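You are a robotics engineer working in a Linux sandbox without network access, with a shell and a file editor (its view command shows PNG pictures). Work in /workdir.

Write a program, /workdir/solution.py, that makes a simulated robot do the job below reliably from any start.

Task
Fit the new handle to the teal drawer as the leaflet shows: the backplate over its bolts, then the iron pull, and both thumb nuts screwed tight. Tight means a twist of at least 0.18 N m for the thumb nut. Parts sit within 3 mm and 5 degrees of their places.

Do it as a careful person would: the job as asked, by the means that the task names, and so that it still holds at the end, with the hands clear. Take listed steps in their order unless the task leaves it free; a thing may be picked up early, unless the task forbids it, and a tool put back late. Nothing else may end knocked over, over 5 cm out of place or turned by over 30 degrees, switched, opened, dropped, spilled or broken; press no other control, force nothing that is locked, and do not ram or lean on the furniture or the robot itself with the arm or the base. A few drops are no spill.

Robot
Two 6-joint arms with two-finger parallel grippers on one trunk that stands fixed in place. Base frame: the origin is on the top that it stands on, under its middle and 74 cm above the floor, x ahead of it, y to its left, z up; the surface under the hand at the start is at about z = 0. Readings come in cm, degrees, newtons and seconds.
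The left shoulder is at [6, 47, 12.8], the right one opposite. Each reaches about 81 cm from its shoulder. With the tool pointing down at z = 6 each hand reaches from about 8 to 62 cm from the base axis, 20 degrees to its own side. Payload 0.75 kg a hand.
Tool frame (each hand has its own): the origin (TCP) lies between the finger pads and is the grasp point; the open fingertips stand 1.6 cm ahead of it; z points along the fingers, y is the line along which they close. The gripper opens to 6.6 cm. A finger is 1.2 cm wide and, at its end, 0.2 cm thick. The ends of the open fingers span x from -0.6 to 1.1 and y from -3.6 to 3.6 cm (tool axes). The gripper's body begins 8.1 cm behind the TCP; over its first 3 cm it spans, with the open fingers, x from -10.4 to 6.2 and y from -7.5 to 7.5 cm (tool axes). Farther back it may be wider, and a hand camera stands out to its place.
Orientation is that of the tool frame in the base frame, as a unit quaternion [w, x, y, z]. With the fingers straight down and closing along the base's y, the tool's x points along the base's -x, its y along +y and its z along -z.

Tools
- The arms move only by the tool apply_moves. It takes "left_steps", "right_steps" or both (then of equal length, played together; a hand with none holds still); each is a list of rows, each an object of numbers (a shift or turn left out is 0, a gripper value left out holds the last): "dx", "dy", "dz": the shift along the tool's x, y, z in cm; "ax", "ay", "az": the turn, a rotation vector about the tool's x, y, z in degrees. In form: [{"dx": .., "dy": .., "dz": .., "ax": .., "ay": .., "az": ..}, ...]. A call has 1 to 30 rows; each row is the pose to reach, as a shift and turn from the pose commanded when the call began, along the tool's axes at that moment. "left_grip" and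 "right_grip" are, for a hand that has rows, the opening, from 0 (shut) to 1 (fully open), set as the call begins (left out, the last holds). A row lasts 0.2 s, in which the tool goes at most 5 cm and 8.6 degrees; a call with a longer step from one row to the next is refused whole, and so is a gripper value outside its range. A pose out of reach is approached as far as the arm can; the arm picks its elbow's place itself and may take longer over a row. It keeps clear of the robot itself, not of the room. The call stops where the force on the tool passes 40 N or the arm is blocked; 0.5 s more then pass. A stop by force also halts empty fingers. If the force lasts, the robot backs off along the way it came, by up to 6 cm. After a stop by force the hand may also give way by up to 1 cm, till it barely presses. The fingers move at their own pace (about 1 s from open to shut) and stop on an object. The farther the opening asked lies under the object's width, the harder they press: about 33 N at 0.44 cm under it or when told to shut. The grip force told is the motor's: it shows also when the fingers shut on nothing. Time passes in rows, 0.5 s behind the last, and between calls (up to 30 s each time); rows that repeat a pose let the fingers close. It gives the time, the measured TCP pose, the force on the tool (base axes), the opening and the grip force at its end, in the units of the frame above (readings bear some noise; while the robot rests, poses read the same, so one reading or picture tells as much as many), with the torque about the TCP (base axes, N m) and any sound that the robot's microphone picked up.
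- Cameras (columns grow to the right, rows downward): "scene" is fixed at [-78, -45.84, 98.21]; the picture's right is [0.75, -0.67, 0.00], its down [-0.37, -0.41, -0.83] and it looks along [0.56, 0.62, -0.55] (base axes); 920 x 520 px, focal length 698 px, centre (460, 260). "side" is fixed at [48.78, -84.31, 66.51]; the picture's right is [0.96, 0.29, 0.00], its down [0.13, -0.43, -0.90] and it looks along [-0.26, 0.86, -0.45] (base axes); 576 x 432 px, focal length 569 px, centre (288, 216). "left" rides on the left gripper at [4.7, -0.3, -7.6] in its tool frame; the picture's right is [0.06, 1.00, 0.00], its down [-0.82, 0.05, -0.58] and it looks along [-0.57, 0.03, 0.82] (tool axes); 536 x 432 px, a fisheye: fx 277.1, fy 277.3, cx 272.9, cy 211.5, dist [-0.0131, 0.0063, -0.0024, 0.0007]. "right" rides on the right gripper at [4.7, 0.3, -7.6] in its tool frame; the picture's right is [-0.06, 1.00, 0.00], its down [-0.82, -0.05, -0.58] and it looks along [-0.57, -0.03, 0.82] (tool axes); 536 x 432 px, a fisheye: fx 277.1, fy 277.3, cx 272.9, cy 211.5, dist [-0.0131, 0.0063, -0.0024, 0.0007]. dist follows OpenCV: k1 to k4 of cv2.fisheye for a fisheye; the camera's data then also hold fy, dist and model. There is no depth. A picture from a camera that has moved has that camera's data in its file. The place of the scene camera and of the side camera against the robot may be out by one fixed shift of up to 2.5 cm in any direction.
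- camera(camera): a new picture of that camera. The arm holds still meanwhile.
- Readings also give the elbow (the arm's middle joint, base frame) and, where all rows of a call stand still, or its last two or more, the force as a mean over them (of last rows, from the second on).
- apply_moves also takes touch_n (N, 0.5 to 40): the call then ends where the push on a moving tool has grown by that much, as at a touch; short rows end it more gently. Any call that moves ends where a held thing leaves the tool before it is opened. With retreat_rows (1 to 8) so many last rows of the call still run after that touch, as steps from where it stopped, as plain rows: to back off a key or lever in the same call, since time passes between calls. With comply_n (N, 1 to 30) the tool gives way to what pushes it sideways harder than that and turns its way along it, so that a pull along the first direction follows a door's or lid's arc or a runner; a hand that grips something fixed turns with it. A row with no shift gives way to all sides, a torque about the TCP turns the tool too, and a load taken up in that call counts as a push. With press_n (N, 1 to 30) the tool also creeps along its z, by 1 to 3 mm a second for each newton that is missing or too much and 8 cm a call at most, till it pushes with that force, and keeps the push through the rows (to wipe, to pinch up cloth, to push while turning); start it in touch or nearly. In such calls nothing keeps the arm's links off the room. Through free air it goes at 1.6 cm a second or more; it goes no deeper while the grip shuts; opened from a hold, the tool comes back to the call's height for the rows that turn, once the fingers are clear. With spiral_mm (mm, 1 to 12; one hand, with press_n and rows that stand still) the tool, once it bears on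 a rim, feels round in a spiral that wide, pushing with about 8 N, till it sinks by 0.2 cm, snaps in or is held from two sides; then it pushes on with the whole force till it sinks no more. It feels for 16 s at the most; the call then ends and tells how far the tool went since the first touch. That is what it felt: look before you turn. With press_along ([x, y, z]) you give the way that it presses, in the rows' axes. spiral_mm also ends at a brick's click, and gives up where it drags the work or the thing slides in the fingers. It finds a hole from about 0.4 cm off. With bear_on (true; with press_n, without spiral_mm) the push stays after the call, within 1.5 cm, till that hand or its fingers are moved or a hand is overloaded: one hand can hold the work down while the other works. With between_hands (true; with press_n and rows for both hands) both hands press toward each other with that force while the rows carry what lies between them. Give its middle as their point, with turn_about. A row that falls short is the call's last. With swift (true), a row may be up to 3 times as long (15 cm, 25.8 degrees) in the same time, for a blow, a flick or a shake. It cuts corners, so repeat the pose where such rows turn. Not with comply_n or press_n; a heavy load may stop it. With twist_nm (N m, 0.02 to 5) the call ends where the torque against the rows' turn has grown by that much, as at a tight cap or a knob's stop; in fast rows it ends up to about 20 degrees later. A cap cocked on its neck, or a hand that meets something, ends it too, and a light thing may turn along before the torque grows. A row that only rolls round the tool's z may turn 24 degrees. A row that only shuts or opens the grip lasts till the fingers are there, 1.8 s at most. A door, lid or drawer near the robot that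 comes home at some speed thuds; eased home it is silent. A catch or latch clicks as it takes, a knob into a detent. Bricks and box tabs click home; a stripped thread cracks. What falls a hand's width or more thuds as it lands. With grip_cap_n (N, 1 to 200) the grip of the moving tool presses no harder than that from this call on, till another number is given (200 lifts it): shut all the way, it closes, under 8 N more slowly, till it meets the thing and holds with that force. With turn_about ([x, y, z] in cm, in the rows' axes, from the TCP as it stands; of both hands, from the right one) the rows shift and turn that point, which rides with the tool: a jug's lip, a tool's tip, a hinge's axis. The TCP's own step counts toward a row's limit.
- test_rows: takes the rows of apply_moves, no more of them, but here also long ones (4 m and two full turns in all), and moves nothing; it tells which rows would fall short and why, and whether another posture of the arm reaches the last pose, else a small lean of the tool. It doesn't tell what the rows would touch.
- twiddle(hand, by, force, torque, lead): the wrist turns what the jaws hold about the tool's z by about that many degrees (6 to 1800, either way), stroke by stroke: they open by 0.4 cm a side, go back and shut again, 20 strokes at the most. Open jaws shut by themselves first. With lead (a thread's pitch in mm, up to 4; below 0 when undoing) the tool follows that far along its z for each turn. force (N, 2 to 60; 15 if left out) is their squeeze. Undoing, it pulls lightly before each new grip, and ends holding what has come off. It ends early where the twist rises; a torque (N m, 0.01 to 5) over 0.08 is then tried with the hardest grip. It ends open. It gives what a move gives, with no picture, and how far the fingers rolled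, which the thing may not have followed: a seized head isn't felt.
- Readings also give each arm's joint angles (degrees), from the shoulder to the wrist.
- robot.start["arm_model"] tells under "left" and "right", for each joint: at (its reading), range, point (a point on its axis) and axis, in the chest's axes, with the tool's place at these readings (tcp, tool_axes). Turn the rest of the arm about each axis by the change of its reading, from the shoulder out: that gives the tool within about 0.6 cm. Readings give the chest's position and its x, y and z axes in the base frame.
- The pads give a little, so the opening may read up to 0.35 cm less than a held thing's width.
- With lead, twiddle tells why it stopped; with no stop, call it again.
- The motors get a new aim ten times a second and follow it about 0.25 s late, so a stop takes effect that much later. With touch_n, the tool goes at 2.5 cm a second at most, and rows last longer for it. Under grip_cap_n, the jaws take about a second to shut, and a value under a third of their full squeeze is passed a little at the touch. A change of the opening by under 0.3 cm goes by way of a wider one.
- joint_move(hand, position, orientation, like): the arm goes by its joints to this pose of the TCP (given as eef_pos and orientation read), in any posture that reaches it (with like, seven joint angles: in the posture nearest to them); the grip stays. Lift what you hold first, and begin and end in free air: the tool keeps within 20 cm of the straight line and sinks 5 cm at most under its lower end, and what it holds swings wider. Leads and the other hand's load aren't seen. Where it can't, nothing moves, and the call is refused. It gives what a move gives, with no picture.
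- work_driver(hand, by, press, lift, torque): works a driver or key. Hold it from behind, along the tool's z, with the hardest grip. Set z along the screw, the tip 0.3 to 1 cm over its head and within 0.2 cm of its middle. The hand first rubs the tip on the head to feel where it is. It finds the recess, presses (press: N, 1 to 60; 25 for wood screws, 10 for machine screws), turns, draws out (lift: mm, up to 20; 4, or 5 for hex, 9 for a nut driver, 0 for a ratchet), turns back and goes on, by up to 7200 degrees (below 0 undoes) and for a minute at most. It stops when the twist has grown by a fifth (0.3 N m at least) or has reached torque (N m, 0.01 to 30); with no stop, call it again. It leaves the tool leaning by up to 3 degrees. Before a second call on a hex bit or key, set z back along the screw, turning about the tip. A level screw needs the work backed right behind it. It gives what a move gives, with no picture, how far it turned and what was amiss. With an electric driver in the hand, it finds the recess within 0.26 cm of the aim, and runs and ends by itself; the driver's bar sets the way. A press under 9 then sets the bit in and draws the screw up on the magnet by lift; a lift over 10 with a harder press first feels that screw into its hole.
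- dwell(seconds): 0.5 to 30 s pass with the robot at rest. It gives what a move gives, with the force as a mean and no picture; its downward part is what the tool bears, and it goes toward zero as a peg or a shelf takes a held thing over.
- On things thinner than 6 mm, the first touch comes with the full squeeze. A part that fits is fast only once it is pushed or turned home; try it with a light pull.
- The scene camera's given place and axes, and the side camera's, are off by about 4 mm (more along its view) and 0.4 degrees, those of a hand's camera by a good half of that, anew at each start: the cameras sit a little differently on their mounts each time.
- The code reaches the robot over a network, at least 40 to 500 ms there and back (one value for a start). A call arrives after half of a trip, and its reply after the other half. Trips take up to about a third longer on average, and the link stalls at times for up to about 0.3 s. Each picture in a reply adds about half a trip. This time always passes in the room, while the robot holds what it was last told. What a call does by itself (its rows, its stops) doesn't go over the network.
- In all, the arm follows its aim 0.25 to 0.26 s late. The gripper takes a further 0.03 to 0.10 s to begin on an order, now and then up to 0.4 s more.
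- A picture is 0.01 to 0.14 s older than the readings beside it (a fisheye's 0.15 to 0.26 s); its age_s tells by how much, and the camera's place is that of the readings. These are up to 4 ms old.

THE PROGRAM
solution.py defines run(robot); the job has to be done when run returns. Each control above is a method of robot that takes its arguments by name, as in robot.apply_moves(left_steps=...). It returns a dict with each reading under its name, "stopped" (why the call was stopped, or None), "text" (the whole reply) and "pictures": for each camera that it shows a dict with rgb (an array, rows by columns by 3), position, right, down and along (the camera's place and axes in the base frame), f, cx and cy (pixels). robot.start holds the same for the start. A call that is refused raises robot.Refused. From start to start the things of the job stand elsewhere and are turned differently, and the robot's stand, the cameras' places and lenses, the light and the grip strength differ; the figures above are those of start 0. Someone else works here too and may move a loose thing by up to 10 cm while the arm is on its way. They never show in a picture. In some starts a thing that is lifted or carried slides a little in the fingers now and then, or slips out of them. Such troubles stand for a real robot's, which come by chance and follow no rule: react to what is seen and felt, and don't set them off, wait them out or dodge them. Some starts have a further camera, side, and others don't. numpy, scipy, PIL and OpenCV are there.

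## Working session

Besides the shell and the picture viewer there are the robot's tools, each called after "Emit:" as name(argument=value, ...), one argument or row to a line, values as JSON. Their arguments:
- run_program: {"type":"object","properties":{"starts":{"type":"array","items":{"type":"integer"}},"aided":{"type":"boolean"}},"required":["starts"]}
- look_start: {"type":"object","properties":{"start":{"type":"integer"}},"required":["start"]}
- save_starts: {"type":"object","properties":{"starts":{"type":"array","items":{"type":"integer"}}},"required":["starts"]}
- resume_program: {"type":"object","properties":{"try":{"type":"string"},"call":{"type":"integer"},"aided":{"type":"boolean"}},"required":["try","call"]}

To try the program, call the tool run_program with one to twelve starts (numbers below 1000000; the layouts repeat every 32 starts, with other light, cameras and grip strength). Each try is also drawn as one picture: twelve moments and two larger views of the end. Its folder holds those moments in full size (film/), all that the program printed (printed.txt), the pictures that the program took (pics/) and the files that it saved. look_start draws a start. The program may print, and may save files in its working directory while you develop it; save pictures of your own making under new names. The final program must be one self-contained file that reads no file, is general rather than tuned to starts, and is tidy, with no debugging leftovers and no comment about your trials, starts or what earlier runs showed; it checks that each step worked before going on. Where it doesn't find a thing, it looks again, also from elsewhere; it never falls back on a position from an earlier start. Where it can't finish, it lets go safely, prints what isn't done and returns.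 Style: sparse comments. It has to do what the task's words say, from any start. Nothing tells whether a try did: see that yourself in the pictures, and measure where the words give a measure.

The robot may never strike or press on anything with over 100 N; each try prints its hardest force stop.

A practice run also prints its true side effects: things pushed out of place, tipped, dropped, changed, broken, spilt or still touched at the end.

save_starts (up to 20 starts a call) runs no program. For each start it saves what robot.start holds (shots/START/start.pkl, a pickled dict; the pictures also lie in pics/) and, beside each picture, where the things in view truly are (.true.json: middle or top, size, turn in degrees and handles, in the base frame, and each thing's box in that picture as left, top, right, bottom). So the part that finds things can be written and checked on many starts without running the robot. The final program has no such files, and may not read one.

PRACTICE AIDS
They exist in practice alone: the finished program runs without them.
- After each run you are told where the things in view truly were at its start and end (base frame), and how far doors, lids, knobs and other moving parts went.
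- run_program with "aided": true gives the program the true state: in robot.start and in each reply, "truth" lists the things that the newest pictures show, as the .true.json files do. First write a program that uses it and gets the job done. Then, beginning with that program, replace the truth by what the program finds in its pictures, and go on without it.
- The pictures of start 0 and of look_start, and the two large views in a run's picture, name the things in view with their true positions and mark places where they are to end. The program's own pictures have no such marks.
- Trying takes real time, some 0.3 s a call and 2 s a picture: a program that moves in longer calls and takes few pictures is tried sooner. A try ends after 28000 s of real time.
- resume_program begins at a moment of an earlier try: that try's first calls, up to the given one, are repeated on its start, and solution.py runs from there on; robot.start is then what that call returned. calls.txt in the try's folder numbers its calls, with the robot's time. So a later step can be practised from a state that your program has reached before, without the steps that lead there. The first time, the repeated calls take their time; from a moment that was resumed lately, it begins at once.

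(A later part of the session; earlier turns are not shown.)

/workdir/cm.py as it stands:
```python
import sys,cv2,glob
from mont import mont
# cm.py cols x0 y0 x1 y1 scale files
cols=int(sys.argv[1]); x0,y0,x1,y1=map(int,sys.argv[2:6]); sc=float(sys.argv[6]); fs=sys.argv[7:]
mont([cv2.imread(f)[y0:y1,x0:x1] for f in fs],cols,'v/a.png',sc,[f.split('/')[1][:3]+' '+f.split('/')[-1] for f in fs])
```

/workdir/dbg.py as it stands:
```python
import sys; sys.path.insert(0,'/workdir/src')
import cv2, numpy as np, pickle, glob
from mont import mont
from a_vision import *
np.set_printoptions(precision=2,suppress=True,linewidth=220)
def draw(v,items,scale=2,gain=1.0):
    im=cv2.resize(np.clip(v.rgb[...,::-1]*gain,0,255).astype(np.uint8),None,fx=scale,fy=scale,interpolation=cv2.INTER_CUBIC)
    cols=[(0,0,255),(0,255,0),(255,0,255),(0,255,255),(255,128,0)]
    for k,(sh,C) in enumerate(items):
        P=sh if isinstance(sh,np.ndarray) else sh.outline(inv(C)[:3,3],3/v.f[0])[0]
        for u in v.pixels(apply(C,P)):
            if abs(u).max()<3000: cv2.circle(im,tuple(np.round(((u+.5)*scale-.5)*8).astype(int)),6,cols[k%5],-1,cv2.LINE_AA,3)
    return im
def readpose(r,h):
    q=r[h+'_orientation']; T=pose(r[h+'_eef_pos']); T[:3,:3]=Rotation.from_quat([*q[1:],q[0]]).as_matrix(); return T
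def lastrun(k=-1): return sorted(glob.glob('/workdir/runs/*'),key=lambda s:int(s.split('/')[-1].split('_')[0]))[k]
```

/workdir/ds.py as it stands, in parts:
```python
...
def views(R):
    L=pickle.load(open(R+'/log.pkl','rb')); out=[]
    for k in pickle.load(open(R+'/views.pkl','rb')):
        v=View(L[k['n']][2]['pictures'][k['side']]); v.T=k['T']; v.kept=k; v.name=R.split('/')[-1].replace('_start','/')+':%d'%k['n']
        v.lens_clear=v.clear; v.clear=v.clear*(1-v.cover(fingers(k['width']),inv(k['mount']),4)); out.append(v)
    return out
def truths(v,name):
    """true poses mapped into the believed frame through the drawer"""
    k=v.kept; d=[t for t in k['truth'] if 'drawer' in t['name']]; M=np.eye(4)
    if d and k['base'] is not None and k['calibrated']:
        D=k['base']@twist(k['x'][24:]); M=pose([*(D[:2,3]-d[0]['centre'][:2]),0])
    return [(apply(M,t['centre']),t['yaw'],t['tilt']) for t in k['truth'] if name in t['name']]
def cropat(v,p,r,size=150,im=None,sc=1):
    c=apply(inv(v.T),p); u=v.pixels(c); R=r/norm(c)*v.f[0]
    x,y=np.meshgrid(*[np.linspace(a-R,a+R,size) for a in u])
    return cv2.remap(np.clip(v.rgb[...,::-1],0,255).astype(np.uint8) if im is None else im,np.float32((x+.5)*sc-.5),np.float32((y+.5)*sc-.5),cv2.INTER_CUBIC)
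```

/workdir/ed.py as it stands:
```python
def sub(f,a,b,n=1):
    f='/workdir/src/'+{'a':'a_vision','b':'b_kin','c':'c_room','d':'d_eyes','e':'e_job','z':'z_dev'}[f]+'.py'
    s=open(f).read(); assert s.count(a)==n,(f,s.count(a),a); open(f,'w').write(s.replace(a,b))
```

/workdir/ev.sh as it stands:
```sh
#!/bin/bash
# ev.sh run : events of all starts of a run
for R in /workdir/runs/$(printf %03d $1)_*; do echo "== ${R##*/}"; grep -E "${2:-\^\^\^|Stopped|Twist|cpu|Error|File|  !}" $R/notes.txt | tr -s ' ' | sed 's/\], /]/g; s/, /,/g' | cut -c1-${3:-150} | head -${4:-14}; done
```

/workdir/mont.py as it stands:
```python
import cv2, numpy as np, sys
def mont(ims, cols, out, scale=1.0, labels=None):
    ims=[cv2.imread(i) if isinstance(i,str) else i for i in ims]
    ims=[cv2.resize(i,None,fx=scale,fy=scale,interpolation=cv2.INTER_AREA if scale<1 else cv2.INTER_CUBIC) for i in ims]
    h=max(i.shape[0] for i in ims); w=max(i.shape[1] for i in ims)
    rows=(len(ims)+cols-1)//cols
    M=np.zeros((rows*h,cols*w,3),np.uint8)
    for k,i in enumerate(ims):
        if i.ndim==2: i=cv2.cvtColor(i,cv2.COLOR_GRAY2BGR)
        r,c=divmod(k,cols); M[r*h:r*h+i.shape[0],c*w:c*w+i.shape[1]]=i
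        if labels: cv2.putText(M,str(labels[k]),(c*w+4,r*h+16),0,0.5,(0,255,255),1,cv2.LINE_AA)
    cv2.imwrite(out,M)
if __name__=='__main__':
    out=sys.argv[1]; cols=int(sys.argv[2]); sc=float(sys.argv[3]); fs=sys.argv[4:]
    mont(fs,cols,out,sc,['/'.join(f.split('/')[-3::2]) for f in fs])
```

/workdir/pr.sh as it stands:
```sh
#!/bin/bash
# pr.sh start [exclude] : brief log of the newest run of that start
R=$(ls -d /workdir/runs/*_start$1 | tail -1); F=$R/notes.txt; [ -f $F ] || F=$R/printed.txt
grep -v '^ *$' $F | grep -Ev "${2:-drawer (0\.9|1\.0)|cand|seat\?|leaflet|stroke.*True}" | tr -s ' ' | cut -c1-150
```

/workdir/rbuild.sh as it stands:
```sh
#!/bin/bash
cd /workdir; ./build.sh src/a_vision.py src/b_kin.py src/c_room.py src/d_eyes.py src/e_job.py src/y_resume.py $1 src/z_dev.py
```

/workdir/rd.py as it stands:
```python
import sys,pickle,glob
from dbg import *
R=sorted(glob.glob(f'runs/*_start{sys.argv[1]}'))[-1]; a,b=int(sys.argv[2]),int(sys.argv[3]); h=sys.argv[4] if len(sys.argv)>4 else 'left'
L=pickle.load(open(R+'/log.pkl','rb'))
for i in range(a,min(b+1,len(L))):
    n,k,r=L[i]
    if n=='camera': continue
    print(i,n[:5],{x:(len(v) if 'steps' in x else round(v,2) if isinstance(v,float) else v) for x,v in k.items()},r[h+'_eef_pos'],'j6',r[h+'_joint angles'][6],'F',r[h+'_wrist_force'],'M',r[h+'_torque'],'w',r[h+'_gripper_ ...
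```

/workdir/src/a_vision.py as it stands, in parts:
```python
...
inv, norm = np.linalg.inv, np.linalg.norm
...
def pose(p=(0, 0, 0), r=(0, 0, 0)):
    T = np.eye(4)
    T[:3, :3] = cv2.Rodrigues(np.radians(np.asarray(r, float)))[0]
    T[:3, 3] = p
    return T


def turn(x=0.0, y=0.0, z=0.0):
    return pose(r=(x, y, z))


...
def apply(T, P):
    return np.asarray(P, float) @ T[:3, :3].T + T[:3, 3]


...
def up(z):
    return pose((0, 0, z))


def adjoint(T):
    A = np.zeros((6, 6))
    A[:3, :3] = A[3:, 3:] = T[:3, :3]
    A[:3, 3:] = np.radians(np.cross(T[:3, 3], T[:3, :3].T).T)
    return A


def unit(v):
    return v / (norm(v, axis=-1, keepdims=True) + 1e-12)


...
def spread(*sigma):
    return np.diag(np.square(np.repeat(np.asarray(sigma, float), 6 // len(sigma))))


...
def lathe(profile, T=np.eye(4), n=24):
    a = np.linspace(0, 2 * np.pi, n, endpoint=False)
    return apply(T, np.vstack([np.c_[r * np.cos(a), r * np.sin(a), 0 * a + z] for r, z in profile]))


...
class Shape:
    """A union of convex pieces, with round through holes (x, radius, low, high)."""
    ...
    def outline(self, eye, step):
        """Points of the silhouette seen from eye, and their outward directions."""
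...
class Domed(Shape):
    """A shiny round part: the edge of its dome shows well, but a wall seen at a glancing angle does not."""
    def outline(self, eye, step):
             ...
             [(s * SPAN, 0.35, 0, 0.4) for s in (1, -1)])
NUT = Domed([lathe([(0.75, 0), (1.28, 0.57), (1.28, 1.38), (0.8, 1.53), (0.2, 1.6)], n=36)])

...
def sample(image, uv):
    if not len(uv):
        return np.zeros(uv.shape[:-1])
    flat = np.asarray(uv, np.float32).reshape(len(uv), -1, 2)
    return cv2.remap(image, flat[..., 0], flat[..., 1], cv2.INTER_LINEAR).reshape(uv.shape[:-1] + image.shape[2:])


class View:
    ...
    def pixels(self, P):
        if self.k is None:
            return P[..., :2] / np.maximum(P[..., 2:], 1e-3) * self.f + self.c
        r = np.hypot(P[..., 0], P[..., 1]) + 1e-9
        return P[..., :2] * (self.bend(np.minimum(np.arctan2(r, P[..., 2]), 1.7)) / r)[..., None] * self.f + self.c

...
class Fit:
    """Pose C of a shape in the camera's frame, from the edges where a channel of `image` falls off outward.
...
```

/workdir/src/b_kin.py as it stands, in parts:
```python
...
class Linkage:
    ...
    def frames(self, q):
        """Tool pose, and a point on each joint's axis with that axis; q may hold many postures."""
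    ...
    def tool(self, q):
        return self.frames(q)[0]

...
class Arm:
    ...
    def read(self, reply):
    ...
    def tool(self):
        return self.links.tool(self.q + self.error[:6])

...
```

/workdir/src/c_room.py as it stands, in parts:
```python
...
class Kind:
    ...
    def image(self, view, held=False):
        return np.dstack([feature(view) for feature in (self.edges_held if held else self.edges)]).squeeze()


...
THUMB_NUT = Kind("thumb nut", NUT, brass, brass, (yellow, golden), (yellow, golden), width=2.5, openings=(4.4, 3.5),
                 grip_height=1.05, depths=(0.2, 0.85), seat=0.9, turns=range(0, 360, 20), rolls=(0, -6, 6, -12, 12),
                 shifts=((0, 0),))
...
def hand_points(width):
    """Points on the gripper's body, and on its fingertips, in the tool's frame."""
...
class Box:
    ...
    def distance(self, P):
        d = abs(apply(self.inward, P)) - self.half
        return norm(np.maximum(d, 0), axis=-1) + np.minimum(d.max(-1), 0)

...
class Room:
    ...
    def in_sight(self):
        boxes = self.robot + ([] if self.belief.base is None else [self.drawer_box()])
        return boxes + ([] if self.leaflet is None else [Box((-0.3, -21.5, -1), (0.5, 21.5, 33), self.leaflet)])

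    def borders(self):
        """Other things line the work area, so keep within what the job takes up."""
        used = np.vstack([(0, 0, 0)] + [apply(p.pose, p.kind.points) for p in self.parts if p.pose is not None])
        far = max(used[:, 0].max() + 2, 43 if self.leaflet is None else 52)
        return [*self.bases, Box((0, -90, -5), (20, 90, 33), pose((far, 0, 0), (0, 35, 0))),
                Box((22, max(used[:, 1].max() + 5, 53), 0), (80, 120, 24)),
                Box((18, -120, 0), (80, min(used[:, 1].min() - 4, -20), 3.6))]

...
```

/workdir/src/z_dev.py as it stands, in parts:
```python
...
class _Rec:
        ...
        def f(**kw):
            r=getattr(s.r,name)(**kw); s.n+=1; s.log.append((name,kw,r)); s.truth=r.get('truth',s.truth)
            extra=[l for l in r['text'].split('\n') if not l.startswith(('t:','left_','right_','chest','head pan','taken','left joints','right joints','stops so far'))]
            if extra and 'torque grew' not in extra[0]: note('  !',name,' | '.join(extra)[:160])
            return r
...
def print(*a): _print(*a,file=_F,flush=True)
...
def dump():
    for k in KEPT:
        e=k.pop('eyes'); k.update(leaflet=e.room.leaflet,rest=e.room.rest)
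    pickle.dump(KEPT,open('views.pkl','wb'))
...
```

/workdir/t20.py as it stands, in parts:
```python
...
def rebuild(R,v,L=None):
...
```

Emit:
run_program(
  starts=[16,19,26,28],
  aided=true,
)

```text
start 16: the program ran to its end; ended at 398 s after 210 calls; force stops 0; side effects: none; picture: runs/029_start16/film.png
truly, at the start (base frame, cm): painted drawer middle [22.6, -0.3, 8.5], turned -87.0 degrees; enamel backplate middle [35.4, 22.7, 1.6], turned 3.0 degrees; iron pull middle [39.7, 41.5, 2.0], turned 117.0 degrees; thumb nut middle [36.5, -26.4, 0.8], turned 85.0 degrees; thumb nut middle [30.5, -20.5, 0.8], turned 26.0 degrees; wooden rest middle [35.4, 22.7, 0.7], turned -87.0 degrees; covered button middle [26.1, -36.7, 2.1], turned 90.0 degrees; covered button middle [31.7, -36.7, 2.1], turned 90.0 degrees; covered button middle [37.3, -36.7, 2.1], turned 90.0 degrees; leaflet middle [60.1, 1.9, 13.3], turned -94.0 degrees; covered button middle [42.9, -36.7, 2.1], turned 90.0 degrees; button block middle [34.5, -39.5, 1.1], turned -90.0 degrees; covered button middle [26.1, -42.3, 2.1], turned 90.0 degrees; covered button middle [31.7, -42.3, 2.1], turned 90.0 degrees; covered button middle [37.3, -42.3, 2.1], turned 90.0 degrees
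truly, at the end (base frame, cm): painted drawer middle [23.3, -0.4, 8.5], turned -85.0 degrees; enamel backplate middle [35.4, 22.7, 1.6], turned 3.0 degrees; iron pull middle [39.4, 41.4, 2.0], turned 116.0 degrees; thumb nut middle [25.1, 34.0, 0.8], turned -145.0 degrees; thumb nut middle [30.5, -20.5, 0.8], turned 26.0 degrees; wooden rest middle [35.4, 22.7, 0.7], turned -87.0 degrees; covered button middle [26.1, -42.3, 2.1], turned 90.0 degrees; covered button middle [26.1, -36.7, 2.1], turned 90.0 degrees; covered button middle [31.7, -36.7, 2.1], turned 90.0 degrees; covered button middle [37.3, -42.3, 2.1], turned 90.0 degrees; button block middle [34.5, -39.5, 1.1], turned -90.0 degrees; covered button middle [37.3, -36.7, 2.1], turned 90.0 degrees; covered button middle [42.9, -36.7, 2.1], turned 90.0 degrees; padded ottoman lid middle [34.5, -70.0, 2.5], turned -90.0 degrees; leaflet middle [60.1, 1.9, 13.3], turned -94.0 degrees
CRASH

start 19: the program ran to its end; ended at 202 s after 101 calls; force stops 0; side effects: none; picture: runs/029_start19/film.png
truly, at the start (base frame, cm): painted drawer middle [30.9, 11.5, 8.5], turned -165.0 degrees; enamel backplate middle [36.9, 28.0, 1.6], turned -3.0 degrees; iron pull middle [22.1, 46.1, 2.0], turned 100.0 degrees; thumb nut middle [17.6, -21.4, 0.8], turned -23.0 degrees; thumb nut middle [29.7, -15.7, 0.8], turned -49.0 degrees; wooden rest middle [36.9, 28.0, 0.7], turned -93.0 degrees; covered button middle [31.7, -37.3, 2.1], turned 90.0 degrees; covered button middle [26.1, -37.3, 2.1], turned 90.0 degrees; covered button middle [37.3, -37.3, 2.1], turned 90.0 degrees; covered button middle [31.7, -31.7, 2.1], turned 90.0 degrees; covered button middle [26.1, -31.7, 2.1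], turned 90.0 degrees; button block middle [34.5, -34.5, 1.1], turned -90.0 degrees; covered button middle [37.3, -31.7, 2.1], turned 90.0 degrees; padded ottoman lid middle [34.5, -65.0, 2.5], turned -90.0 degrees; covered button middle [42.9, -31.7, 2.1], turned 90.0 degrees; leaflet middle [61.9, -65.0, 13.3], turned -90.0 degrees
truly, at the end (base frame, cm): painted drawer middle [30.9, 11.5, 8.5], turned -165.0 degrees; enamel backplate middle [36.9, 28.0, 1.6], turned -3.0 degrees; iron pull middle [35.4, -5.7, 0.9], turned -91.0 degrees; thumb nut middle [17.6, -21.4, 0.8], turned -23.0 degrees; thumb nut middle [13.4, 6.8, 0.8], turned 130.0 degrees; covered button middle [31.7, -31.7, 2.1], turned 90.0 degrees; covered button middle [26.1, -31.7, 2.1], turned 90.0 degrees; covered button middle [37.3, -31.7, 2.1], turned 90.0 degrees; covered button middle [42.9, -31.7, 2.1], turned 90.0 degrees; button block middle [34.5, -34.5, 1.1], turned -90.0 degrees; leaflet middle [61.5, -4.4, 13.3], turned -89.0 degrees; covered button middle [31.7, -37.3, 2.1], turned 90.0 degrees; covered button middle [26.1, -37.3, 2.1], turned 90.0 degrees; covered button middle [37.3, -37.3, 2.1], turned 90.0 degrees; wooden rest middle [36.9, 28.0, 0.7], turned -93.0 degrees; padded ottoman lid middle [34.5, -65.0, 2.5], turned -90.0 degrees

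start 26: the program ran to its end; ended at 353 s after 206 calls; force stops 0; side effects: dp pull is still touched; picture: runs/029_start26/film.png
truly, at the start (base frame, cm): painted drawer middle [23.5, 9.3, 8.5], turned 1.0 degrees; enamel backplate middle [19.7, 23.2, 1.6], turned 21.0 degrees; iron pull middle [39.2, 38.9, 2.0], turned -49.0 degrees; thumb nut middle [21.1, -9.7, 0.8], turned 102.0 degrees; thumb nut middle [35.8, -1.4, 0.8], turned -22.0 degrees; covered button middle [31.7, -42.3, 2.1], turned 90.0 degrees; covered button middle [26.1, -42.3, 2.1], turned 90.0 degrees; covered button middle [37.3, -42.3, 2.1], turned 90.0 degrees; wooden rest middle [19.7, 23.2, 0.7], turned -69.0 degrees; covered button middle [31.7, -36.7, 2.1], turned 90.0 degrees; covered button middle [26.1, -36.7, 2.1], turned 90.0 degrees; covered button middle [37.3, -36.7, 2.1], turned 90.0 degrees; button block middle [34.5, -39.5, 1.1], turned -90.0 degrees; covered button middle [42.9, -36.7, 2.1], turned 90.0 degrees; padded ottoman lid middle [34.5, -70.0, 2.5], turned -90.0 degrees; leaflet middle [60.1, 10.0, 13.3], turned -89.0 degrees
truly, at the end (base frame, cm): painted drawer middle [23.5, 9.3, 8.5], turned 1.0 degrees; enamel backplate middle [19.7, 23.2, 1.6], turned 21.0 degrees; iron pull middle [12.2, 0.9, 2.3], turned 10.0 degrees; thumb nut middle [40.7, 0.2, 0.8], turned -127.0 degrees; thumb nut middle [37.1, -6.1, 0.8], turned -172.0 degrees; wooden rest middle [19.7, 23.2, 0.7], turned -69.0 degrees; covered button middle [26.1, -42.3, 2.1], turned 90.0 degrees; covered button middle [31.7, -42.3, 2.1], turned 90.0 degrees; covered button middle [26.1, -36.7, 2.1], turned 90.0 degrees; covered button middle [31.7, -36.7,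 2.1], turned 90.0 degrees; covered button middle [37.3, -42.3, 2.1], turned 90.0 degrees; covered button middle [37.3, -36.7, 2.1], turned 90.0 degrees; button block middle [34.5, -39.5, 1.1], turned -90.0 degrees; covered button middle [42.9, -36.7, 2.1], turned 90.0 degrees; padded ottoman lid middle [34.5, -70.0, 2.5], turned -90.0 degrees
CRASH

start 28: the program ran to its end; ended at 273 s after 159 calls; force stops 1, the hardest at 40 N; side effects: none; picture: runs/029_start28/film.png
truly, at the start (base frame, cm): painted drawer middle [28.7, 7.8, 8.5], turned 30.0 degrees; enamel backplate middle [25.1, 32.4, 1.6], turned 5.0 degrees; iron pull middle [26.4, 49.0, 2.0], turned -34.0 degrees; thumb nut middle [34.4, -9.8, 0.8], turned -144.0 degrees; thumb nut middle [33.8, -16.5, 0.8], turned -146.0 degrees; wooden rest middle [25.1, 32.4, 0.7], turned -85.0 degrees; covered button middle [31.7, -37.3, 2.1], turned 90.0 degrees; covered button middle [26.1, -37.3, 2.1], turned 90.0 degrees; covered button middle [37.3, -37.3, 2.1], turned 90.0 degrees; covered button middle [31.7, -31.7, 2.1], turned 90.0 degrees; covered button middle [26.1, -31.7, 2.1], turned 90.0 degrees; button block middle [34.5, -34.5, 1.1], turned -90.0 degrees; covered button middle [37.3, -31.7, 2.1], turned 90.0 degrees; padded ottoman lid middle [34.5, -65.0, 2.5], turned -90.0 degrees; covered button middle [42.9, -31.7, 2.1], turned 90.0 degrees; leaflet middle [59.3, 8.7, 13.3], turned -90.0 degrees
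truly, at the end (base frame, cm): painted drawer middle [28.8, 7.8, 8.5], turned 30.0 degrees; enamel backplate middle [25.1, 32.4, 1.6], turned 5.0 degrees; iron pull middle [10.1, 18.1, 2.0], turned -92.0 degrees; thumb nut middle [34.4, -9.8, 0.8], turned -144.0 degrees; thumb nut middle [12.5, 20.9, 0.8], turned -132.0 degrees; wooden rest middle [25.1, 32.4, 0.7], turned -85.0 degrees; covered button middle [26.1, -37.3, 2.1], turned 90.0 degrees; covered button middle [31.7, -37.3, 2.1], turned 90.0 degrees; covered button middle [37.3, -37.3, 2.1], turned 90.0 degrees; covered button middle [26.1, -31.7, 2.1], turned 90.0 degrees; covered button middle [31.7, -31.7, 2.1], turned 90.0 degrees; button block middle [34.5, -34.5, 1.1], turned -90.0 degrees; covered button middle [37.3, -31.7, 2.1], turned 90.0 degrees; covered button middle [42.9, -31.7, 2.1], turned 90.0 degrees; padded ottoman lid middle [34.5, -65.0, 2.5], turned -90.0 degrees
```

```bash
cd /workdir; ./ev.sh 29 '\^\^\^|>>|Error|Trouble|Unfin' 90 12
```

```text
== 029_start16
47 >> ([13.7,13.2,1.1]-121.0,45,[-0.5,2.8])
75 >> ([11.3,26.5,0.8]-83.0,0,[0.0,1.6])
96 >> ([26.6,33.8,0.8]-19.0,0,[0.0,1.6])
118 >> ([10.6,26.3,0.8]-113.0,0,[0.0,1.6])
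141 >> ([26.5,34.9,0.8]52.0,0,[0.0,1.6])
148 ^^^ the thumb nut has moved
171 >> ([10.6,27.5,0.8]136.0,0,[0.0,1.6])
196 ^^^ the pull has moved [([39.7,41.5,2.0]117.0,0)]
210 ^^^ the pull is not in the fingers [([39.4,41.4,2.0]116.0,0)]
 ~~~~^^^^^
 ~~~~~~~~~~~^^^^^^^^^^^^^^^^^^^^^^^^^^^^^^^^^^^
 ~~~~~~~~^^^^^^^^^^^^
== 029_start19
38 >> ([33.4,-5.2,0.8]-139.0,0,[0.0,1.6])
58 >> ([13.4,6.8,0.8]130.0,0,[0.0,1.6])
58 ^^^ no hand can take the thumb nut where it lies
59 ^^^ no hand can take the thumb nut where it lies
60 ^^^ no hand can take the thumb nut where it lies
61 ^^^ no hand can take the thumb nut where it lies
62 ^^^ no hand can take the thumb nut where it lies
63 ^^^ no hand can take the thumb nut where it lies
87 >> ([35.4,-5.7,0.9]-91.0,99,[-0.6,2.5])
== 029_start26
41 >> ([35.8,-1.4,0.8]-22.0,0,[0.0,1.6])
61 >> ([14.7,-14.3,0.8]-78.0,180,[0.0,1.6])
80 >> ([36.4,-1.6,0.8]129.0,180,[0.0,1.6])
103 >> ([23.0,-8.8,0.8]26.0,180,[0.0,1.6])
121 >> ([13.0,-9.3,0.8]119.0,180,[0.0,1.6])
140 >> ([36.1,-3.0,0.8]147.0,180,[0.0,1.6])
161 >> ([19.3,-6.6,0.8]-131.0,0,[0.0,1.6])
199 >> ([12.2,0.9,2.3]10.0,129,[-2.5,7.0])
 ~~~~^^^^^
 ~~~~~~~~~~~~~~~~~~^^^^^^^^^^^^^^^^^^^^^^^^^^^^^^^^^^^^^^^^^^^^^^^^^^^^^^^^^^^^
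 raise Trouble("no hand gets near enough to look")
<run_path>.Trouble: no hand gets near enough to look
== 029_start28
31 ^^^ the thumb nut has moved
46 ^^^ stopped in row 15 (right hand): the force on the tool passed its limit at 40 N (the
51 ^^^ the thumb nut has moved
61 ^^^ the thumb nut is not where it was
66 >> ([39.5,-15.3,0.8]-51.0,180,[0.0,1.6])
75 ^^^ the thumb nut is not where it was
80 >> ([39.5,-15.3,0.8]-51.0,180,[0.0,1.6])
89 ^^^ the thumb nut is not where it was
94 >> ([39.5,-15.3,0.8]-51.0,180,[0.0,1.6])
103 ^^^ the thumb nut is not where it was
108 >> ([39.5,-15.3,0.8]-51.0,180,[0.0,1.6])
147 >> ([10.1,18.1,2.0]-92.0,0,[0.0,4.0])
```

```bash
cd /workdir && python3 rd.py 28 43 47 right | cut -c1-200; ./pr.sh 28 | awk '$1>38 && $1<76' | cut -c1-120 | head -24; cat ds.py | head -40; cat t16.py
```

```text
43 apply {'grip_cap_n': 200, 'right_steps': 3, 'right_grip': 0.0} [34.15, -16.4, 1.86] j6 -23.7 F [-1.6, -2.3, 3.8] M [0.08, -0.06, 0.01] w 2.5 32.8
44 apply {'right_steps': 8} [34.06, -15.66, 4.63] j6 -24.0 F [0.7, 0.3, -6.6] M [0.18, -0.21, 0.05] w 2.5 33.1
45 apply {'right_steps': 18} [15.67, -0.6, 21.27] j6 59.2 F [-4.5, -13.6, -5.7] M [0.22, -0.18, -0.08] w 2.5 33.1
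46 apply {'right_steps': 18} [6.56, 6.59, 12.35] j6 95.5 F [-1.5, -8.9, -2.4] M [0.19, -0.12, -0.13] w 2.5 32.8
47 dwell {'seconds': 0.5} [6.56, 6.58, 12.34] j6 95.3 F [4.0, 17.0, 5.3] M [-0.14, -0.59, 0.19] w 2.5 33.0
39 part thumb nut 0.96 [ 0. 0.02 0.03 0.05 -0.02 0. ]
42 part thumb nut 0.92 [ 0.03 0.03 0.03 0.1 -0.04 0. ]
43 grasped 2.5 [ -0.06 -0. -1.83 8.49 -10.16 -79.6 ]
43 way out [0.08 0.64 2.93]
46 ! apply_moves stopped in row 15 (right hand): the force on the tool passed its limit at 40 N (the readings are from a
46 ^^^ stopped in row 15 (right hand): the force on the tool passed its limit at 40 N (the readings are from after the s
47 plan thumb nut 4.76 right [ 0.07 0.39 1.69 -8.38 9.98 79.69] 4.4
49 ! apply_moves heard: thud
51 part thumb nut 0.0 [-0. 0. 0. 0. 0. 0.]
51 on bolt 0.0 0.0 [0. 0. 1.2 0. 0. 0. ]
51 on bolt 0.0 0.0 [0. 0. 1.2 0. 0. 0. ]
51 ^^^ the thumb nut has moved
52 plan thumb nut 3.95 right [ -0.07 0.03 1.83 -4.19 -23.75 -19.71] 4.4
55 part thumb nut 0.74 [-0.02 0. 0.03 -0.03 -0.1 -0. ]
58 part thumb nut 0.66 [-0.09 0.09 0.01 -0.11 -0.09 0. ]
61 part thumb nut 0.53 [ 0.15 0.06 -0.17 -0.15 -0.03 -0. ]
61 on bolt 0.0 0.0 [0. 0. 1.2 0. 0. 0. ]
61 on bolt 0.0 0.0 [0. 0. 1.2 0. 0. 0. ]
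61 ^^^ the thumb nut is not where it was
66 >> ([39.5, -15.3, 0.8], -51.0, 180, [0.0, 1.6])
66 plan thumb nut 3.96 right [ -0.07 0.03 1.84 -4.19 -23.75 -19.71] 4.4
69 part thumb nut 0.78 [ 0.1 -0.11 0.03 -0.04 -0.1 -0. ]
72 part thumb nut 0.68 [-0.07 0.07 0.01 -0.09 -0.14 0. ]
75 part thumb nut 0.52 [ 0.02 0.07 -0.07 -0.2 -0.12 0. ]
from dbg import *
from d_eyes import *
import os
def views(R):
    L=pickle.load(open(R+'/log.pkl','rb')); out=[]
    for k in pickle.load(open(R+'/views.pkl','rb')):
        v=View(L[k['n']][2]['pictures'][k['side']]); v.T=k['T']; v.kept=k; v.name=R.split('/')[-1].replace('_start','/')+':%d'%k['n']
        v.lens_clear=v.clear; v.clear=v.clear*(1-v.cover(fingers(k['width']),inv(k['mount']),4)); out.append(v)
    return out
def truths(v,name):
    """true poses mapped into the believed frame through the drawer"""
    k=v.kept; d=[t for t in k['truth'] if 'drawer' in t['name']]; M=np.eye(4)
    if d and k['base'] is not None and k['calibrated']:
        D=k['base']@twist(k['x'][24:]); M=pose([*(D[:2,3]-d[0]['centre'][:2]),0])
    return [(apply(M,t['centre']),t['yaw'],t['tilt']) for t in k['truth'] if name in t['name']]
def cropat(v,p,r,size=150,im=None,sc=1):
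    c=apply(inv(v.T),p); u=v.pixels(c); R=r/norm(c)*v.f[0]
    x,y=np.meshgrid(*[np.linspace(a-R,a+R,size) for a in u])
    return cv2.remap(np.clip(v.rgb[...,::-1],0,255).astype(np.uint8) if im is None else im,np.float32((x+.5)*sc-.5),np.float32((y+.5)*sc-.5),cv2.INTER_CUBIC)
from dbg import *
from e_job import *
from summ import truth
import types,time,sys
from multiprocessing import Pool
def lean(G):
    z=G[:3,2]; y=G[:3,1]; x=G[:3,0]; return 'p%.0f r%.0f'%(np.degrees(np.arctan2(-x[2],-z[2]))+0.01,np.degrees(np.arcsin(y[2]))+0.01)
def setup(s):
    d=pickle.load(open(f'shots/{s}/start.pkl','rb')); job=Job(types.SimpleNamespace(start=d)); b,room=job.belief,job.room; nuts=job.parts[2:]
    for t in truth(s):
        P=lambda z:pose([*t['centre'][:2],z],[0,0,t['yaw']])
        if 'drawer' in t['name']: b.place_drawer(P(TOP)); job.eyes.front=b.drawer
        if 'backplate' in t['name']: job.set_place(job.parts[0],P(1.4))
        if 'iron pull' in t['name']: job.parts[1].pose=P(0)
        if 'thumb' in t['name']: nuts.pop().pose=P(0)
        if t['name']=='leaflet' and t['centre'][1]>-30: room.leaflet=P(0)@turn(z=90)@pose((-9.6,0,0),(0,35,0))
    return job
def plan(job):
    b,room=job.belief,job.room; out=''
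    for p in job.parts:
        if p.pose is None: out+=' | ?'; continue
        seats=job.seats(p); goals=[b.drawer@s for s in seats]; out+=' |'
        for k in range(3):
            try: c,arm,G,w=room.plan_grasp(p,goals)
            except Trouble as e: out+=' FAIL'; break
            gap=room.clearance(arm,arm.angles((p.pose@G)[None]),w,p)[0]
            arm.load,arm.hold,arm.taken=p,inv(G),inv(G); W=room.best_site(arm,arm.hold,goals); direct=W is not None
            if not direct: W=room.plan_set_down(arm,goals)[0]
            out+=f' {arm.side[0].upper()}{c:.0f} {lean(G)}'.replace(' p0','').replace(' r0','')+(f' g{gap:.1f}' if gap<1.5 else '')
            arm.q=arm.angles(p.pose@G); arm.width=p.kind.width; sh=room.way_out(arm)
            if sh[2]<1.5: out+=f' out{norm(sh[:2]):.0f}'
            arm.q=arm.angles(pose(sh)@p.pose@G)
            try: room.route(arm,up(4)@W@G)
            except Trouble: out+=' NOROUTE'
            arm.load=None; p.pose=W
            if direct:
                seat=min(seats,key=lambda s:norm((b.drawer@s-W)[:3,3]))
                if p.kind is THUMB_NUT:
                    try: a,l,lo,hi,f=job.plan_screwing(p,seat); out+=f' s{a.side[0]}'+(f' lean{l}' if l else '')+(f' {hi-lo}' if hi-lo<260 else '')
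                    except Unfinished: out+=' NOSCREW'
                p.fitted=seat; break
            out+=f' >{W[:3,3].round().astype(int)}'
    return out
def one(s): return f'{s:2d}'+plan(setup(s))
if __name__=='__main__':
    for l in Pool(2).map(one,range(32)): print(l)
```

```bash
cd /workdir && cat > t36.py <<'E'
from t20 import *
R='runs/029_start28'; L=pickle.load(open(R+'/log.pkl','rb')); v=[v for v in views(R) if v.kept['n']==42][0]
job,arm=rebuild(R,v,L); arm.read(L[46][2]); print(L[46][2]['stopped']); print(arm.q,arm.tool.round(2))
T,j,_=arm.links.frames(arm.q+arm.error[:6]); print(j[[2,4]])
body=apply(T,hand_points(2.5)[0]); links=np.vstack([np.linspace(j[2],j[4],9),np.linspace(j[4],T[:3,3],7)[1:4]])
for i,b in enumerate(job.room.in_sight()+job.room.borders()): print(i,b.distance(body).min().round(1),(b.distance(links).min()-3.8).round(1),b.distance(links).argmin(),end=' | ')
print(arm.links.hand)
E
python3 t36.py; ls runs/029_start28/film; python3 cm.py 1 250 100 700 480 2 start0/pics/000_scene.png
```

```text
stopped in row 15 (right hand): the force on the tool passed its limit at 40 N (the readings are from after the stop); the commanded pose is now the measured one
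[ 79.06  64.41  19.45  30.58 108.94  95.55] [[-0.84  0.07 -0.54  6.69]
 [ 0.16  0.98 -0.12  6.88]
 [ 0.52 -0.19 -0.83 12.71]
 [ 0.    0.    0.    1.  ]]
[[ 11.54 -19.99  26.07]
 [ 17.56   9.23  29.32]]
0 6.9 11.2 11 | 1 8.3 13.1 11 | 2 25.5 29.4 11 | 3 40.8 19.1 0 | 4 -1.1 3.1 11 | 5 31.4 38.3 11 | 6 22.9 27.1 11 | 7 37.4 19.7 0 | 8 34.1 40.9 11 | 9 45.0 46.8 8 | 10 26.5 19.7 0 | 19.98125121207378
00_0s.png
01_26s.png
02_45s.png
03_57s.png
04_76s.png
05_100s.png
06_122s.png
07_145s.png
08_176s.png
09_200s.png
10_239s.png
11_273s.png
```

View /workdir/v/a.png

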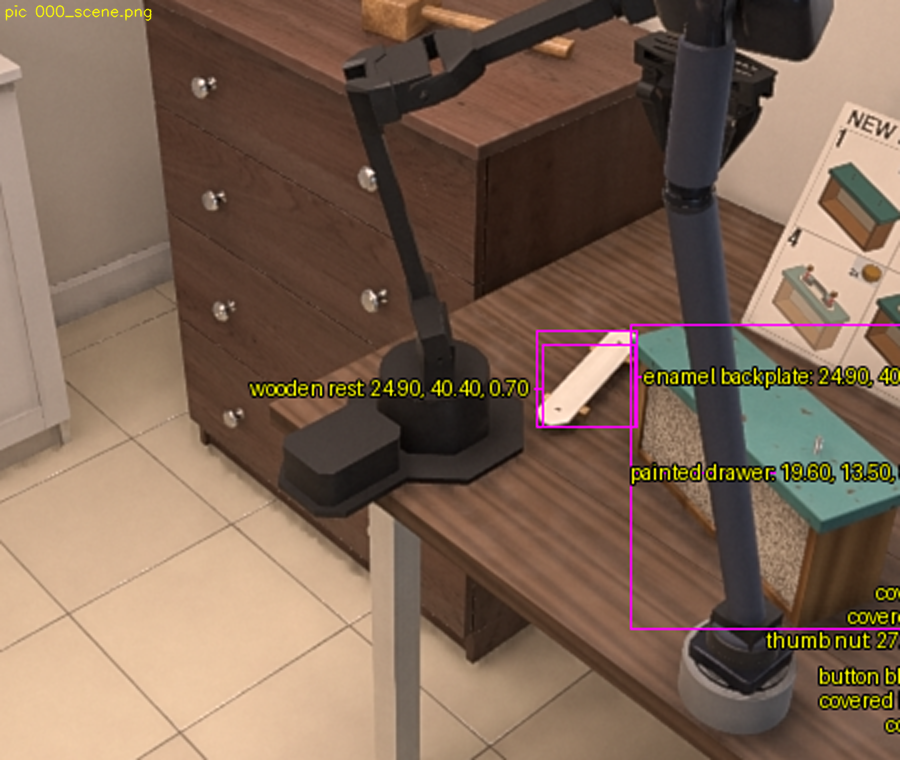

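```bash
cd /workdir && cat > t37.py <<'E'
# cache crops of loose nuts with their true tilt
from ds import *
import glob
out=[]
for R in sorted(glob.glob('runs/029_*')+glob.glob('runs/028_*')+glob.glob('runs/024_*')+sum([glob.glob(f'runs/{a}_*') for a in sys.argv[1:]],[])):
    if not os.path.exists(R+'/views.pkl'): continue
    for v in views(R):
        if not v.kept['calibrated']: continue
        for p,yaw,tilt in truths(v,'thumb'):
            c=apply(inv(v.T),p); u=v.pixels(c)
            if norm(c)<23 and not v.kept['load'] and (p[2]<2 or (p[2]<16.9 and (tilt>5 or p[2]<16.3))) and sample(v.clear,u[None])[0]>.5 and norm(u-[273,170])<130:
                out.append(dict(name=v.name,rgb=v.rgb.astype(np.uint8),f=v.f,c=v.c,k=v.k,T=v.T,clear=v.clear>0,p=p,tilt=tilt,yaw=yaw))
pickle.dump(out,open('lie.pkl','wb')); import collections; print(collections.Counter(d['tilt'] for d in out))
E
sed -i '1a import sys' t37.py; python3 t37.py
python3 - <<'E'
from ed import sub
sub('a','''        return np.vstack([P[plain], edge]), np.vstack([outward[plain], unit(edge * [1, 1, 0])])
''','''        return np.vstack([P[plain], edge]), np.vstack([outward[plain], unit(edge * [1, 1, 0])])

    @staticmethod
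    def rings(eye):
        """The points of its round edges that are seen from eye."""
        seen = []
        for r, z, faces in ((1.25, 1.39, (17, 90)), (1.27, 0.57, (90, 135)), (0.75, 0, (135, 180)), (0.4, 0, (180,))):
            out = lathe([(1, 0)], n=int(50 * r))
            P = out * r + [0, 0, z]
            seen.append(P[np.any([((eye - P) * (out * np.sin(a) + [0, 0, np.cos(a)])).sum(1) > 0
                                  for a in np.radians(faces)], 0)])
        return np.vstack(seen)
''')
sub('a','''def chips(view, C, clear):''','''def ring_scores(view, poses, K=(1.0, 0.25, 1.5, 0.012, 0.2)):
    """How well the nut's round edges show at each of its poses in the camera's frame, give or take a little."""
    scale = view.f[0] / norm(poses[0, :3, 3])
    dy, dx = np.gradient(cv2.GaussianBlur(np.log(view.rgb + 25), (0, 0), K[0]), axis=(0, 1))
    energy = (dx * dx + dy * dy).sum(2)
    weight = view.clear / (energy + K[2] * cv2.GaussianBlur(energy, (0, 0), K[1] * scale) + K[3] ** 2)
    grain = np.dstack([(dy * dy - dx * dx).sum(2) * weight, -2 * (dx * dy).sum(2) * weight, view.clear])
    shifts = np.array(list(itertools.product(np.linspace(-0.4, 0.4, 17) * scale, repeat=2)))
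    scores = []
    for C in poses:
        P = NUT.rings(inv(C)[:3, 3])
        uv = view.pixels(apply(C, P))
        u, v = unit(view.pixels(apply(C @ turn(z=1), P)) - uv).T
        expected = np.c_[u * u - v * v, 2 * u * v, np.full(len(P), -K[4])]
        scores.append((sample(grain, uv + shifts[:, None]) * expected).sum((1, 2)).max())
    return np.array(scores)


def chips(view, C, clear):''')
E
cat > t38.py <<'E'
from ds import *
import time
D=pickle.load(open('lie.pkl','rb'))
def mk(d):
    v=View.__new__(View); v.rgb=np.float32(d['rgb']); v.r,v.g,v.b=cv2.split(v.rgb); v.f,v.c,v.k,v.T=d['f'],d['c'],d['k'],d['T']; v.clear=np.float32(d['clear']); return v
H=[(0,0),(180,0)]+[(t,y) for t in (45,90) for y in range(0,360,15)]; TT=np.array([h[0] for h in H])
def one(a):
    d,K=a; v=mk(d); W=pose(d['p']-[0,0,.9]); f=Fit(v,NUT,THUMB_NUT.image(v),inv(v.T)@W,spread(1,1,.1,.4,.4,.01),(16,8,4,2,2),step=2); m=apply(v.T@f.C,(0,0,.95))
    s=ring_scores(v,inv(v.T)@np.array([pose(m,(0,0,y))@turn(y=t)@up(-.95) for t,y in H]),K)
    return [s[TT==t].max() for t in (0,45,90,180)]
from multiprocessing import Pool
def ev(K,show=0):
    S=np.array([one((d,K)) for d in D]); c=np.array([abs(d['tilt']-np.array([0,45,90,180])).argmin() for d in D])
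    own=S[np.arange(len(S)),c]; S2=S.copy(); S2[np.arange(len(S)),c]=-99; m=own-S2.max(1)
    print(K,*[f"| {np.percentile(m[c==i],[0,10,50]).round(1)}" for i in range(4)])
    for i in np.argsort(m)[:show]: print(D[i]['name'],D[i]['tilt'],round(norm(D[i]['p']-D[i]['T'][:3,3])),S[i].round(1))
    if show: cv2.imwrite('v/a.png',np.hstack([cropat(mk(D[i]),D[i]['p'],2.2,130) for i in np.argsort(m)[:show]]))
if __name__=='__main__':
    t=time.time(); ev((1.0,.25,1.5,.012,.2),10); print(time.time()-t)
E
python3 t38.py
```

```text
Counter({0: 155, 180: 35, 90: 32, 45: 3})
(1.0, 0.25, 1.5, 0.012, 0.2) | [-8.6 -0.3  5.8] | [8.1 8.3 9.2] | [-11.6 -11.4  -7.3] | [ 2.6  8.2 10.4]
028/18:328 90 13 [ 8.   4.4 -3.6  0.7]
028/18:254 90 20 [ 6.4  8.1 -3.4 -0.2]
028/18:307 90 13 [ 7.2  4.4 -4.2  0.7]
028/18:346 90 18 [ 3.6  6.2 -5.2  1.7]
028/18:455 90 18 [ 4.2  5.3 -5.6 -1.1]
028/18:279 90 18 [ 3.1  5.4 -5.3 -2.2]
028/18:304 90 18 [ 3.5  5.7 -5.  -1. ]
028/18:433 90 18 [ 4.1  4.7 -5.3 -1.2]
028/18:325 90 18 [ 3.9  5.6 -4.2 -0.8]
028/18:368 90 18 [ 3.5  5.1 -4.4 -0.5]
18.306714296340942
```

View /workdir/v/a.png

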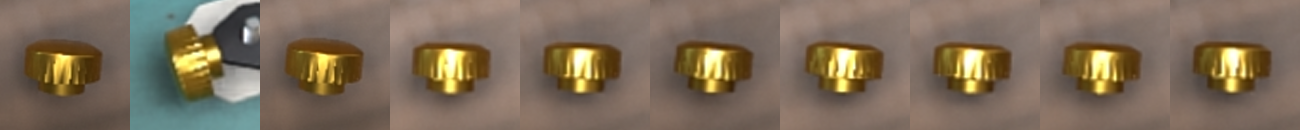

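```bash
cd /workdir && cat > t39.py <<'E'
from t38 import *
ims=[]
N2=Shape([lathe([(0.75,0),(0.75,0.45)],n=24),lathe([(0.75,0.42),(1.28,0.57),(1.28,1.38),(0.8,1.53),(0.2,1.6)],n=36)])
for nm in ('028/18:328','028/18:331','028/18:346','029/16:53','029/26:68'):
    c=[d for d in D if d['name'].split(':')[0]==nm.split(':')[0]]; d=min(c,key=lambda d:abs(int(d['name'].split(':')[1])-int(nm.split(':')[1]))+99*(d['tilt']==0)); v=mk(d)
    fs=[]
    for y in range(0,360,20):
        W=pose(d['p'],(0,0,y))@turn(y=d['tilt'])@up(-.8); A=adjoint(inv(W)@pose(d['p']))
        fs.append(Fit(v,N2,THUMB_NUT.image(v),inv(v.T)@W,A@spread(1,1,.1,.4,.4,10)@A.T,(16,8,4,2,2),step=2))
    f=max(fs,key=lambda f:f.good); print(d['name'],f.share,f.swell,np.round([g.share for g in fs],2))
    sc=6; im=cv2.resize(d['rgb'][...,::-1],None,fx=sc,fy=sc,interpolation=cv2.INTER_CUBIC)
    for u in v.pixels(apply(f.C,N2.outline(inv(f.C)[:3,3],3/277)[0])): cv2.circle(im,tuple(np.int32((u+.5)*sc)),1,(0,0,255),-1)
    for u in v.pixels(apply(f.C,NUT.rings(inv(f.C)[:3,3]))): cv2.circle(im,tuple(np.int32((u+.5)*sc)),1,(255,0,0),-1)
    ims.append(cropat(v,apply(v.T@f.C,(0,0,.8)),1.8,280,im,sc))
cv2.imwrite('v/a.png',np.hstack(ims))
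E
python3 t39.py
```

```text
028/18:328 0.8536585365853658 0.3572358634155746 [0.38 0.29 0.36 0.37 0.32 0.32 0.33 0.83 0.85 0.86 0.34 0.26 0.47 0.44 0.35 0.25 0.39 0.62]
028/18:331 0.7545454545454545 0.3878853557874568 [0.34 0.35 0.25 0.28 0.26 0.31 0.35 0.75 0.74 0.71 0.4  0.27 0.39 0.24 0.28 0.3  0.36 0.54]
028/18:346 0.9821428571428571 -0.15697438220135537 [0.39 0.28 0.46 0.4  0.42 0.28 0.43 0.98 0.98 0.98 0.38 0.46 0.58 0.58 0.33 0.39 0.42 0.61]
029/16:54 1.0 -0.0875334465438044 [0.52 0.53 0.65 0.75 0.91 0.94 0.91 0.95 0.97 0.8  1.   0.97 0.98 0.69 0.78 0.6  0.47 0.59]
029/26:67 0.9047619047619048 0.27644561106475274 [0.89 0.87 0.9  0.89 0.87 0.88 0.87 0.89 0.87 0.88 0.87 0.9  0.88 0.87 0.88 0.87 0.89 0.87]
```

View /workdir/v/a.png

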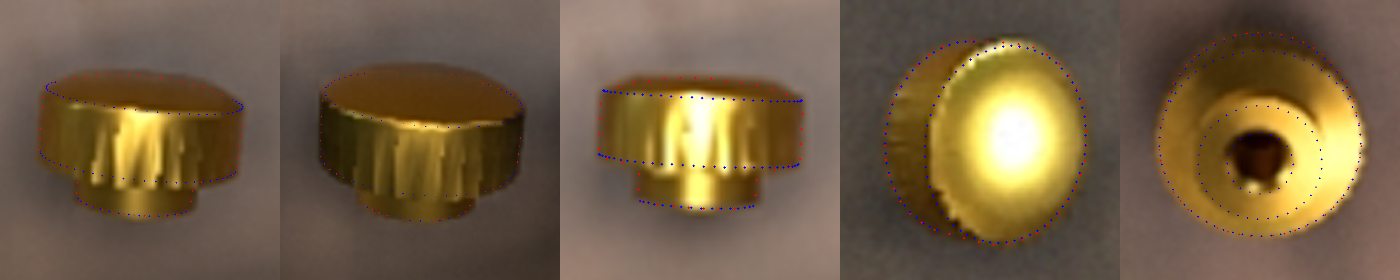

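```bash
cd /workdir && python3 - <<'E'
from ed import sub
import re
s=open('src/a_vision.py').read()
a=s.index('def ring_scores'); b=s.index('def chips')
s=s[:a]+'''def ring_scores(view, poses, K=(1.0, 0.25, 1.5, 0.012, 0.2)):
    """How well the nut's round edges follow the picture's, for each of its poses in the camera's frame."""
    scale = view.f[0] / norm(poses[0][:3, 3])
    dy, dx = np.gradient(cv2.GaussianBlur(np.log(view.rgb + 25), (0, 0), K[0]), axis=(0, 1))
    energy = (dx * dx + dy * dy).sum(2)
    weight = view.clear / (energy + K[2] * cv2.GaussianBlur(energy, (0, 0), K[1] * scale) + K[3] ** 2)
    grain = np.dstack([(dy * dy - dx * dx).sum(2) * weight, -2 * (dx * dy).sum(2) * weight, view.clear])
    shifts = np.array(list(itertools.product(np.linspace(-0.15, 0.15, 7) * scale, repeat=2)))
    scores = []
    for C in poses:
        P = NUT.rings(inv(C)[:3, 3])
        uv = view.pixels(apply(C, P))
        along = (view.pixels(apply(C @ turn(z=1), P)) - uv) / np.radians(scale * norm(P[:, :2], axis=1, keepdims=True))
        u, v = unit(along).T
        expected = np.c_[u * u - v * v, 2 * u * v, np.full(len(P), -K[4])] * norm(along, axis=1, keepdims=True)
        scores.append((sample(grain, uv + shifts[:, None]) * expected).sum((1, 2)).max())
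    return np.array(scores)


'''+s[b:]
open('src/a_vision.py','w').write(s)
sub('a','''NUT = Domed([lathe([(0.75, 0), (1.28, 0.57), (1.28, 1.38), (0.8, 1.53), (0.2, 1.6)], n=36)])''','''NUT = Domed([lathe([(0.75, 0.42), (1.28, 0.57), (1.28, 1.38), (0.8, 1.53), (0.2, 1.6)], n=36),
             lathe([(0.77, 0), (0.77, 0.45)])])''')
sub('a','''((1.25, 1.39, (17, 90)), (1.27, 0.57, (90, 135)), (0.75, 0, (135, 180)), (0.4, 0, (180,)))''','''((1.25, 1.39, (17, 90)), (1.27, 0.57, (90, 160)), (0.77, 0, (135, 180)), (0.38, 0, (180,)))''')
E
cat > t38.py <<'E'
from ds import *
import time
from multiprocessing import Pool
D=pickle.load(open('lie.pkl','rb'))
def mk(d):
    v=View.__new__(View); v.rgb=np.float32(d['rgb']); v.r,v.g,v.b=cv2.split(v.rgb); v.f,v.c,v.k,v.T=d['f'],d['c'],d['k'],d['T']; v.clear=np.float32(d['clear']); return v
H=[(0,0),(180,0)]+[(t,y) for t in (45,90) for y in range(0,360,45)]; TT=np.array([h[0] for h in H])
KS=[(1.0,.25,1.5,.012,.2),(1.0,.25,1.5,.012,.1),(.7,.2,1.5,.012,.12),(1.0,.25,.7,.012,.2),(1.0,.15,1.5,.006,.15),(1,.25,1.5,.025,.1)]
def one(d):
    v=mk(d); im=THUMB_NUT.image(v); W=pose(d['p']-[0,0,.9]); f=Fit(v,NUT,im,inv(v.T)@W,spread(1,1,.1,.4,.4,.01),(16,8,4,2,2),step=2); m=apply(v.T@f.C,(0,0,.9)); fs=[]
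    for t,y in H:
        X=turn(z=y)@turn(y=t)@up(-.8); A=adjoint(inv(X))
        fs.append(Fit(v,NUT,im,inv(v.T)@pose(m)@X,A@spread(1,1,.1,.4,.4,15)@A.T,(10,6,4,2,2),step=2))
    return [f.share for f in fs],[ring_scores(v,[f.C for f in fs],K) for K in KS]
if __name__=='__main__':
    t=time.time(); R=Pool(2).map(one,D); print(time.time()-t); pickle.dump(R,open('lie_r.pkl','wb'))
    SH=np.array([r[0] for r in R]); RS=np.array([r[1] for r in R]); c=np.array([abs(d['tilt']-np.array([0,45,90,180])).argmin() for d in D])
    for k,K in enumerate(KS):
      for lam in (20,50):
        T=RS[:,k]+lam*SH; S=np.array([T[:,TT==t].max(1) for t in (0,45,90,180)]).T
        own=S[np.arange(len(S)),c]; S2=S.copy(); S2[np.arange(len(S)),c]=-99; m=own-S2.max(1)
        print(K,lam,*[f"| {np.percentile(m[c==i],[0,5,50]).round(1)}" for i in range(4)])
E
python3 t38.py
```

```text
55.88191771507263
(1.0, 0.25, 1.5, 0.012, 0.2) 20 | [-6.7  1.1 12.5] | [12.6 12.7 13.8] | [-6.9 -1.4  4.3] | [-39.6 -39.3   6. ]
(1.0, 0.25, 1.5, 0.012, 0.2) 50 | [-11.8  -1.2  13.9] | [12.1 12.4 14.9] | [-3.7  5.9 15.7] | [-48.3 -46.3   5.2]
(1.0, 0.25, 1.5, 0.012, 0.1) 20 | [-12.8  -3.1   8.9] | [6.1 6.2 7.2] | [-6.8 -3.9  1.5] | [-34.7 -34.4  11.1]
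(1.0, 0.25, 1.5, 0.012, 0.1) 50 | [-15.2  -4.3   9.1] | [5.6 5.8 8.3] | [-3.6  3.7 13.1] | [-43.4 -41.4  10.5]
(0.7, 0.2, 1.5, 0.012, 0.12) 20 | [-11.1  -0.4  10.4] | [8.8 8.8 9.5] | [-7.8 -3.7  2. ] | [-36.7 -36.5   7.2]
(0.7, 0.2, 1.5, 0.012, 0.12) 50 | [-13.9  -2.3  10.7] | [ 8.3  8.5 10.6] | [-4.6  3.5 13.1] | [-45.4 -43.4   7.8]
(1.0, 0.25, 0.7, 0.012, 0.2) 20 | [-16.2  -2.1  13.4] | [7.9 8.  8.9] | [-11.4  -6.8   1.2] | [-45.5 -44.7  12.1]
(1.0, 0.25, 0.7, 0.012, 0.2) 50 | [-16.2  -3.5  14.8] | [ 7.4  7.7 10.1] | [-8.3  1.6 12.2] | [-53.5 -52.   12.8]
(1.0, 0.15, 1.5, 0.006, 0.15) 20 | [-10.1  -0.8  11. ] | [8.1 8.3 9.8] | [-9.6 -5.2  1.3] | [-35.9 -35.5   8.8]
(1.0, 0.15, 1.5, 0.006, 0.15) 50 | [-13.1  -2.7  11.9] | [ 7.6  7.9 10.9] | [-6.4  3.1 11.9] | [-44.2 -42.6   8.6]
(1, 0.25, 1.5, 0.025, 0.1) 20 | [-12.7  -3.    8.8] | [6.1 6.2 7.3] | [-6.2 -2.8  2.5] | [-34.6 -34.3  11.1]
(1, 0.25, 1.5, 0.025, 0.1) 50 | [-15.1  -4.2   9.1] | [5.6 5.9 8.4] | [-3.1  4.8 13.7] | [-43.3 -41.3  10.5]
```

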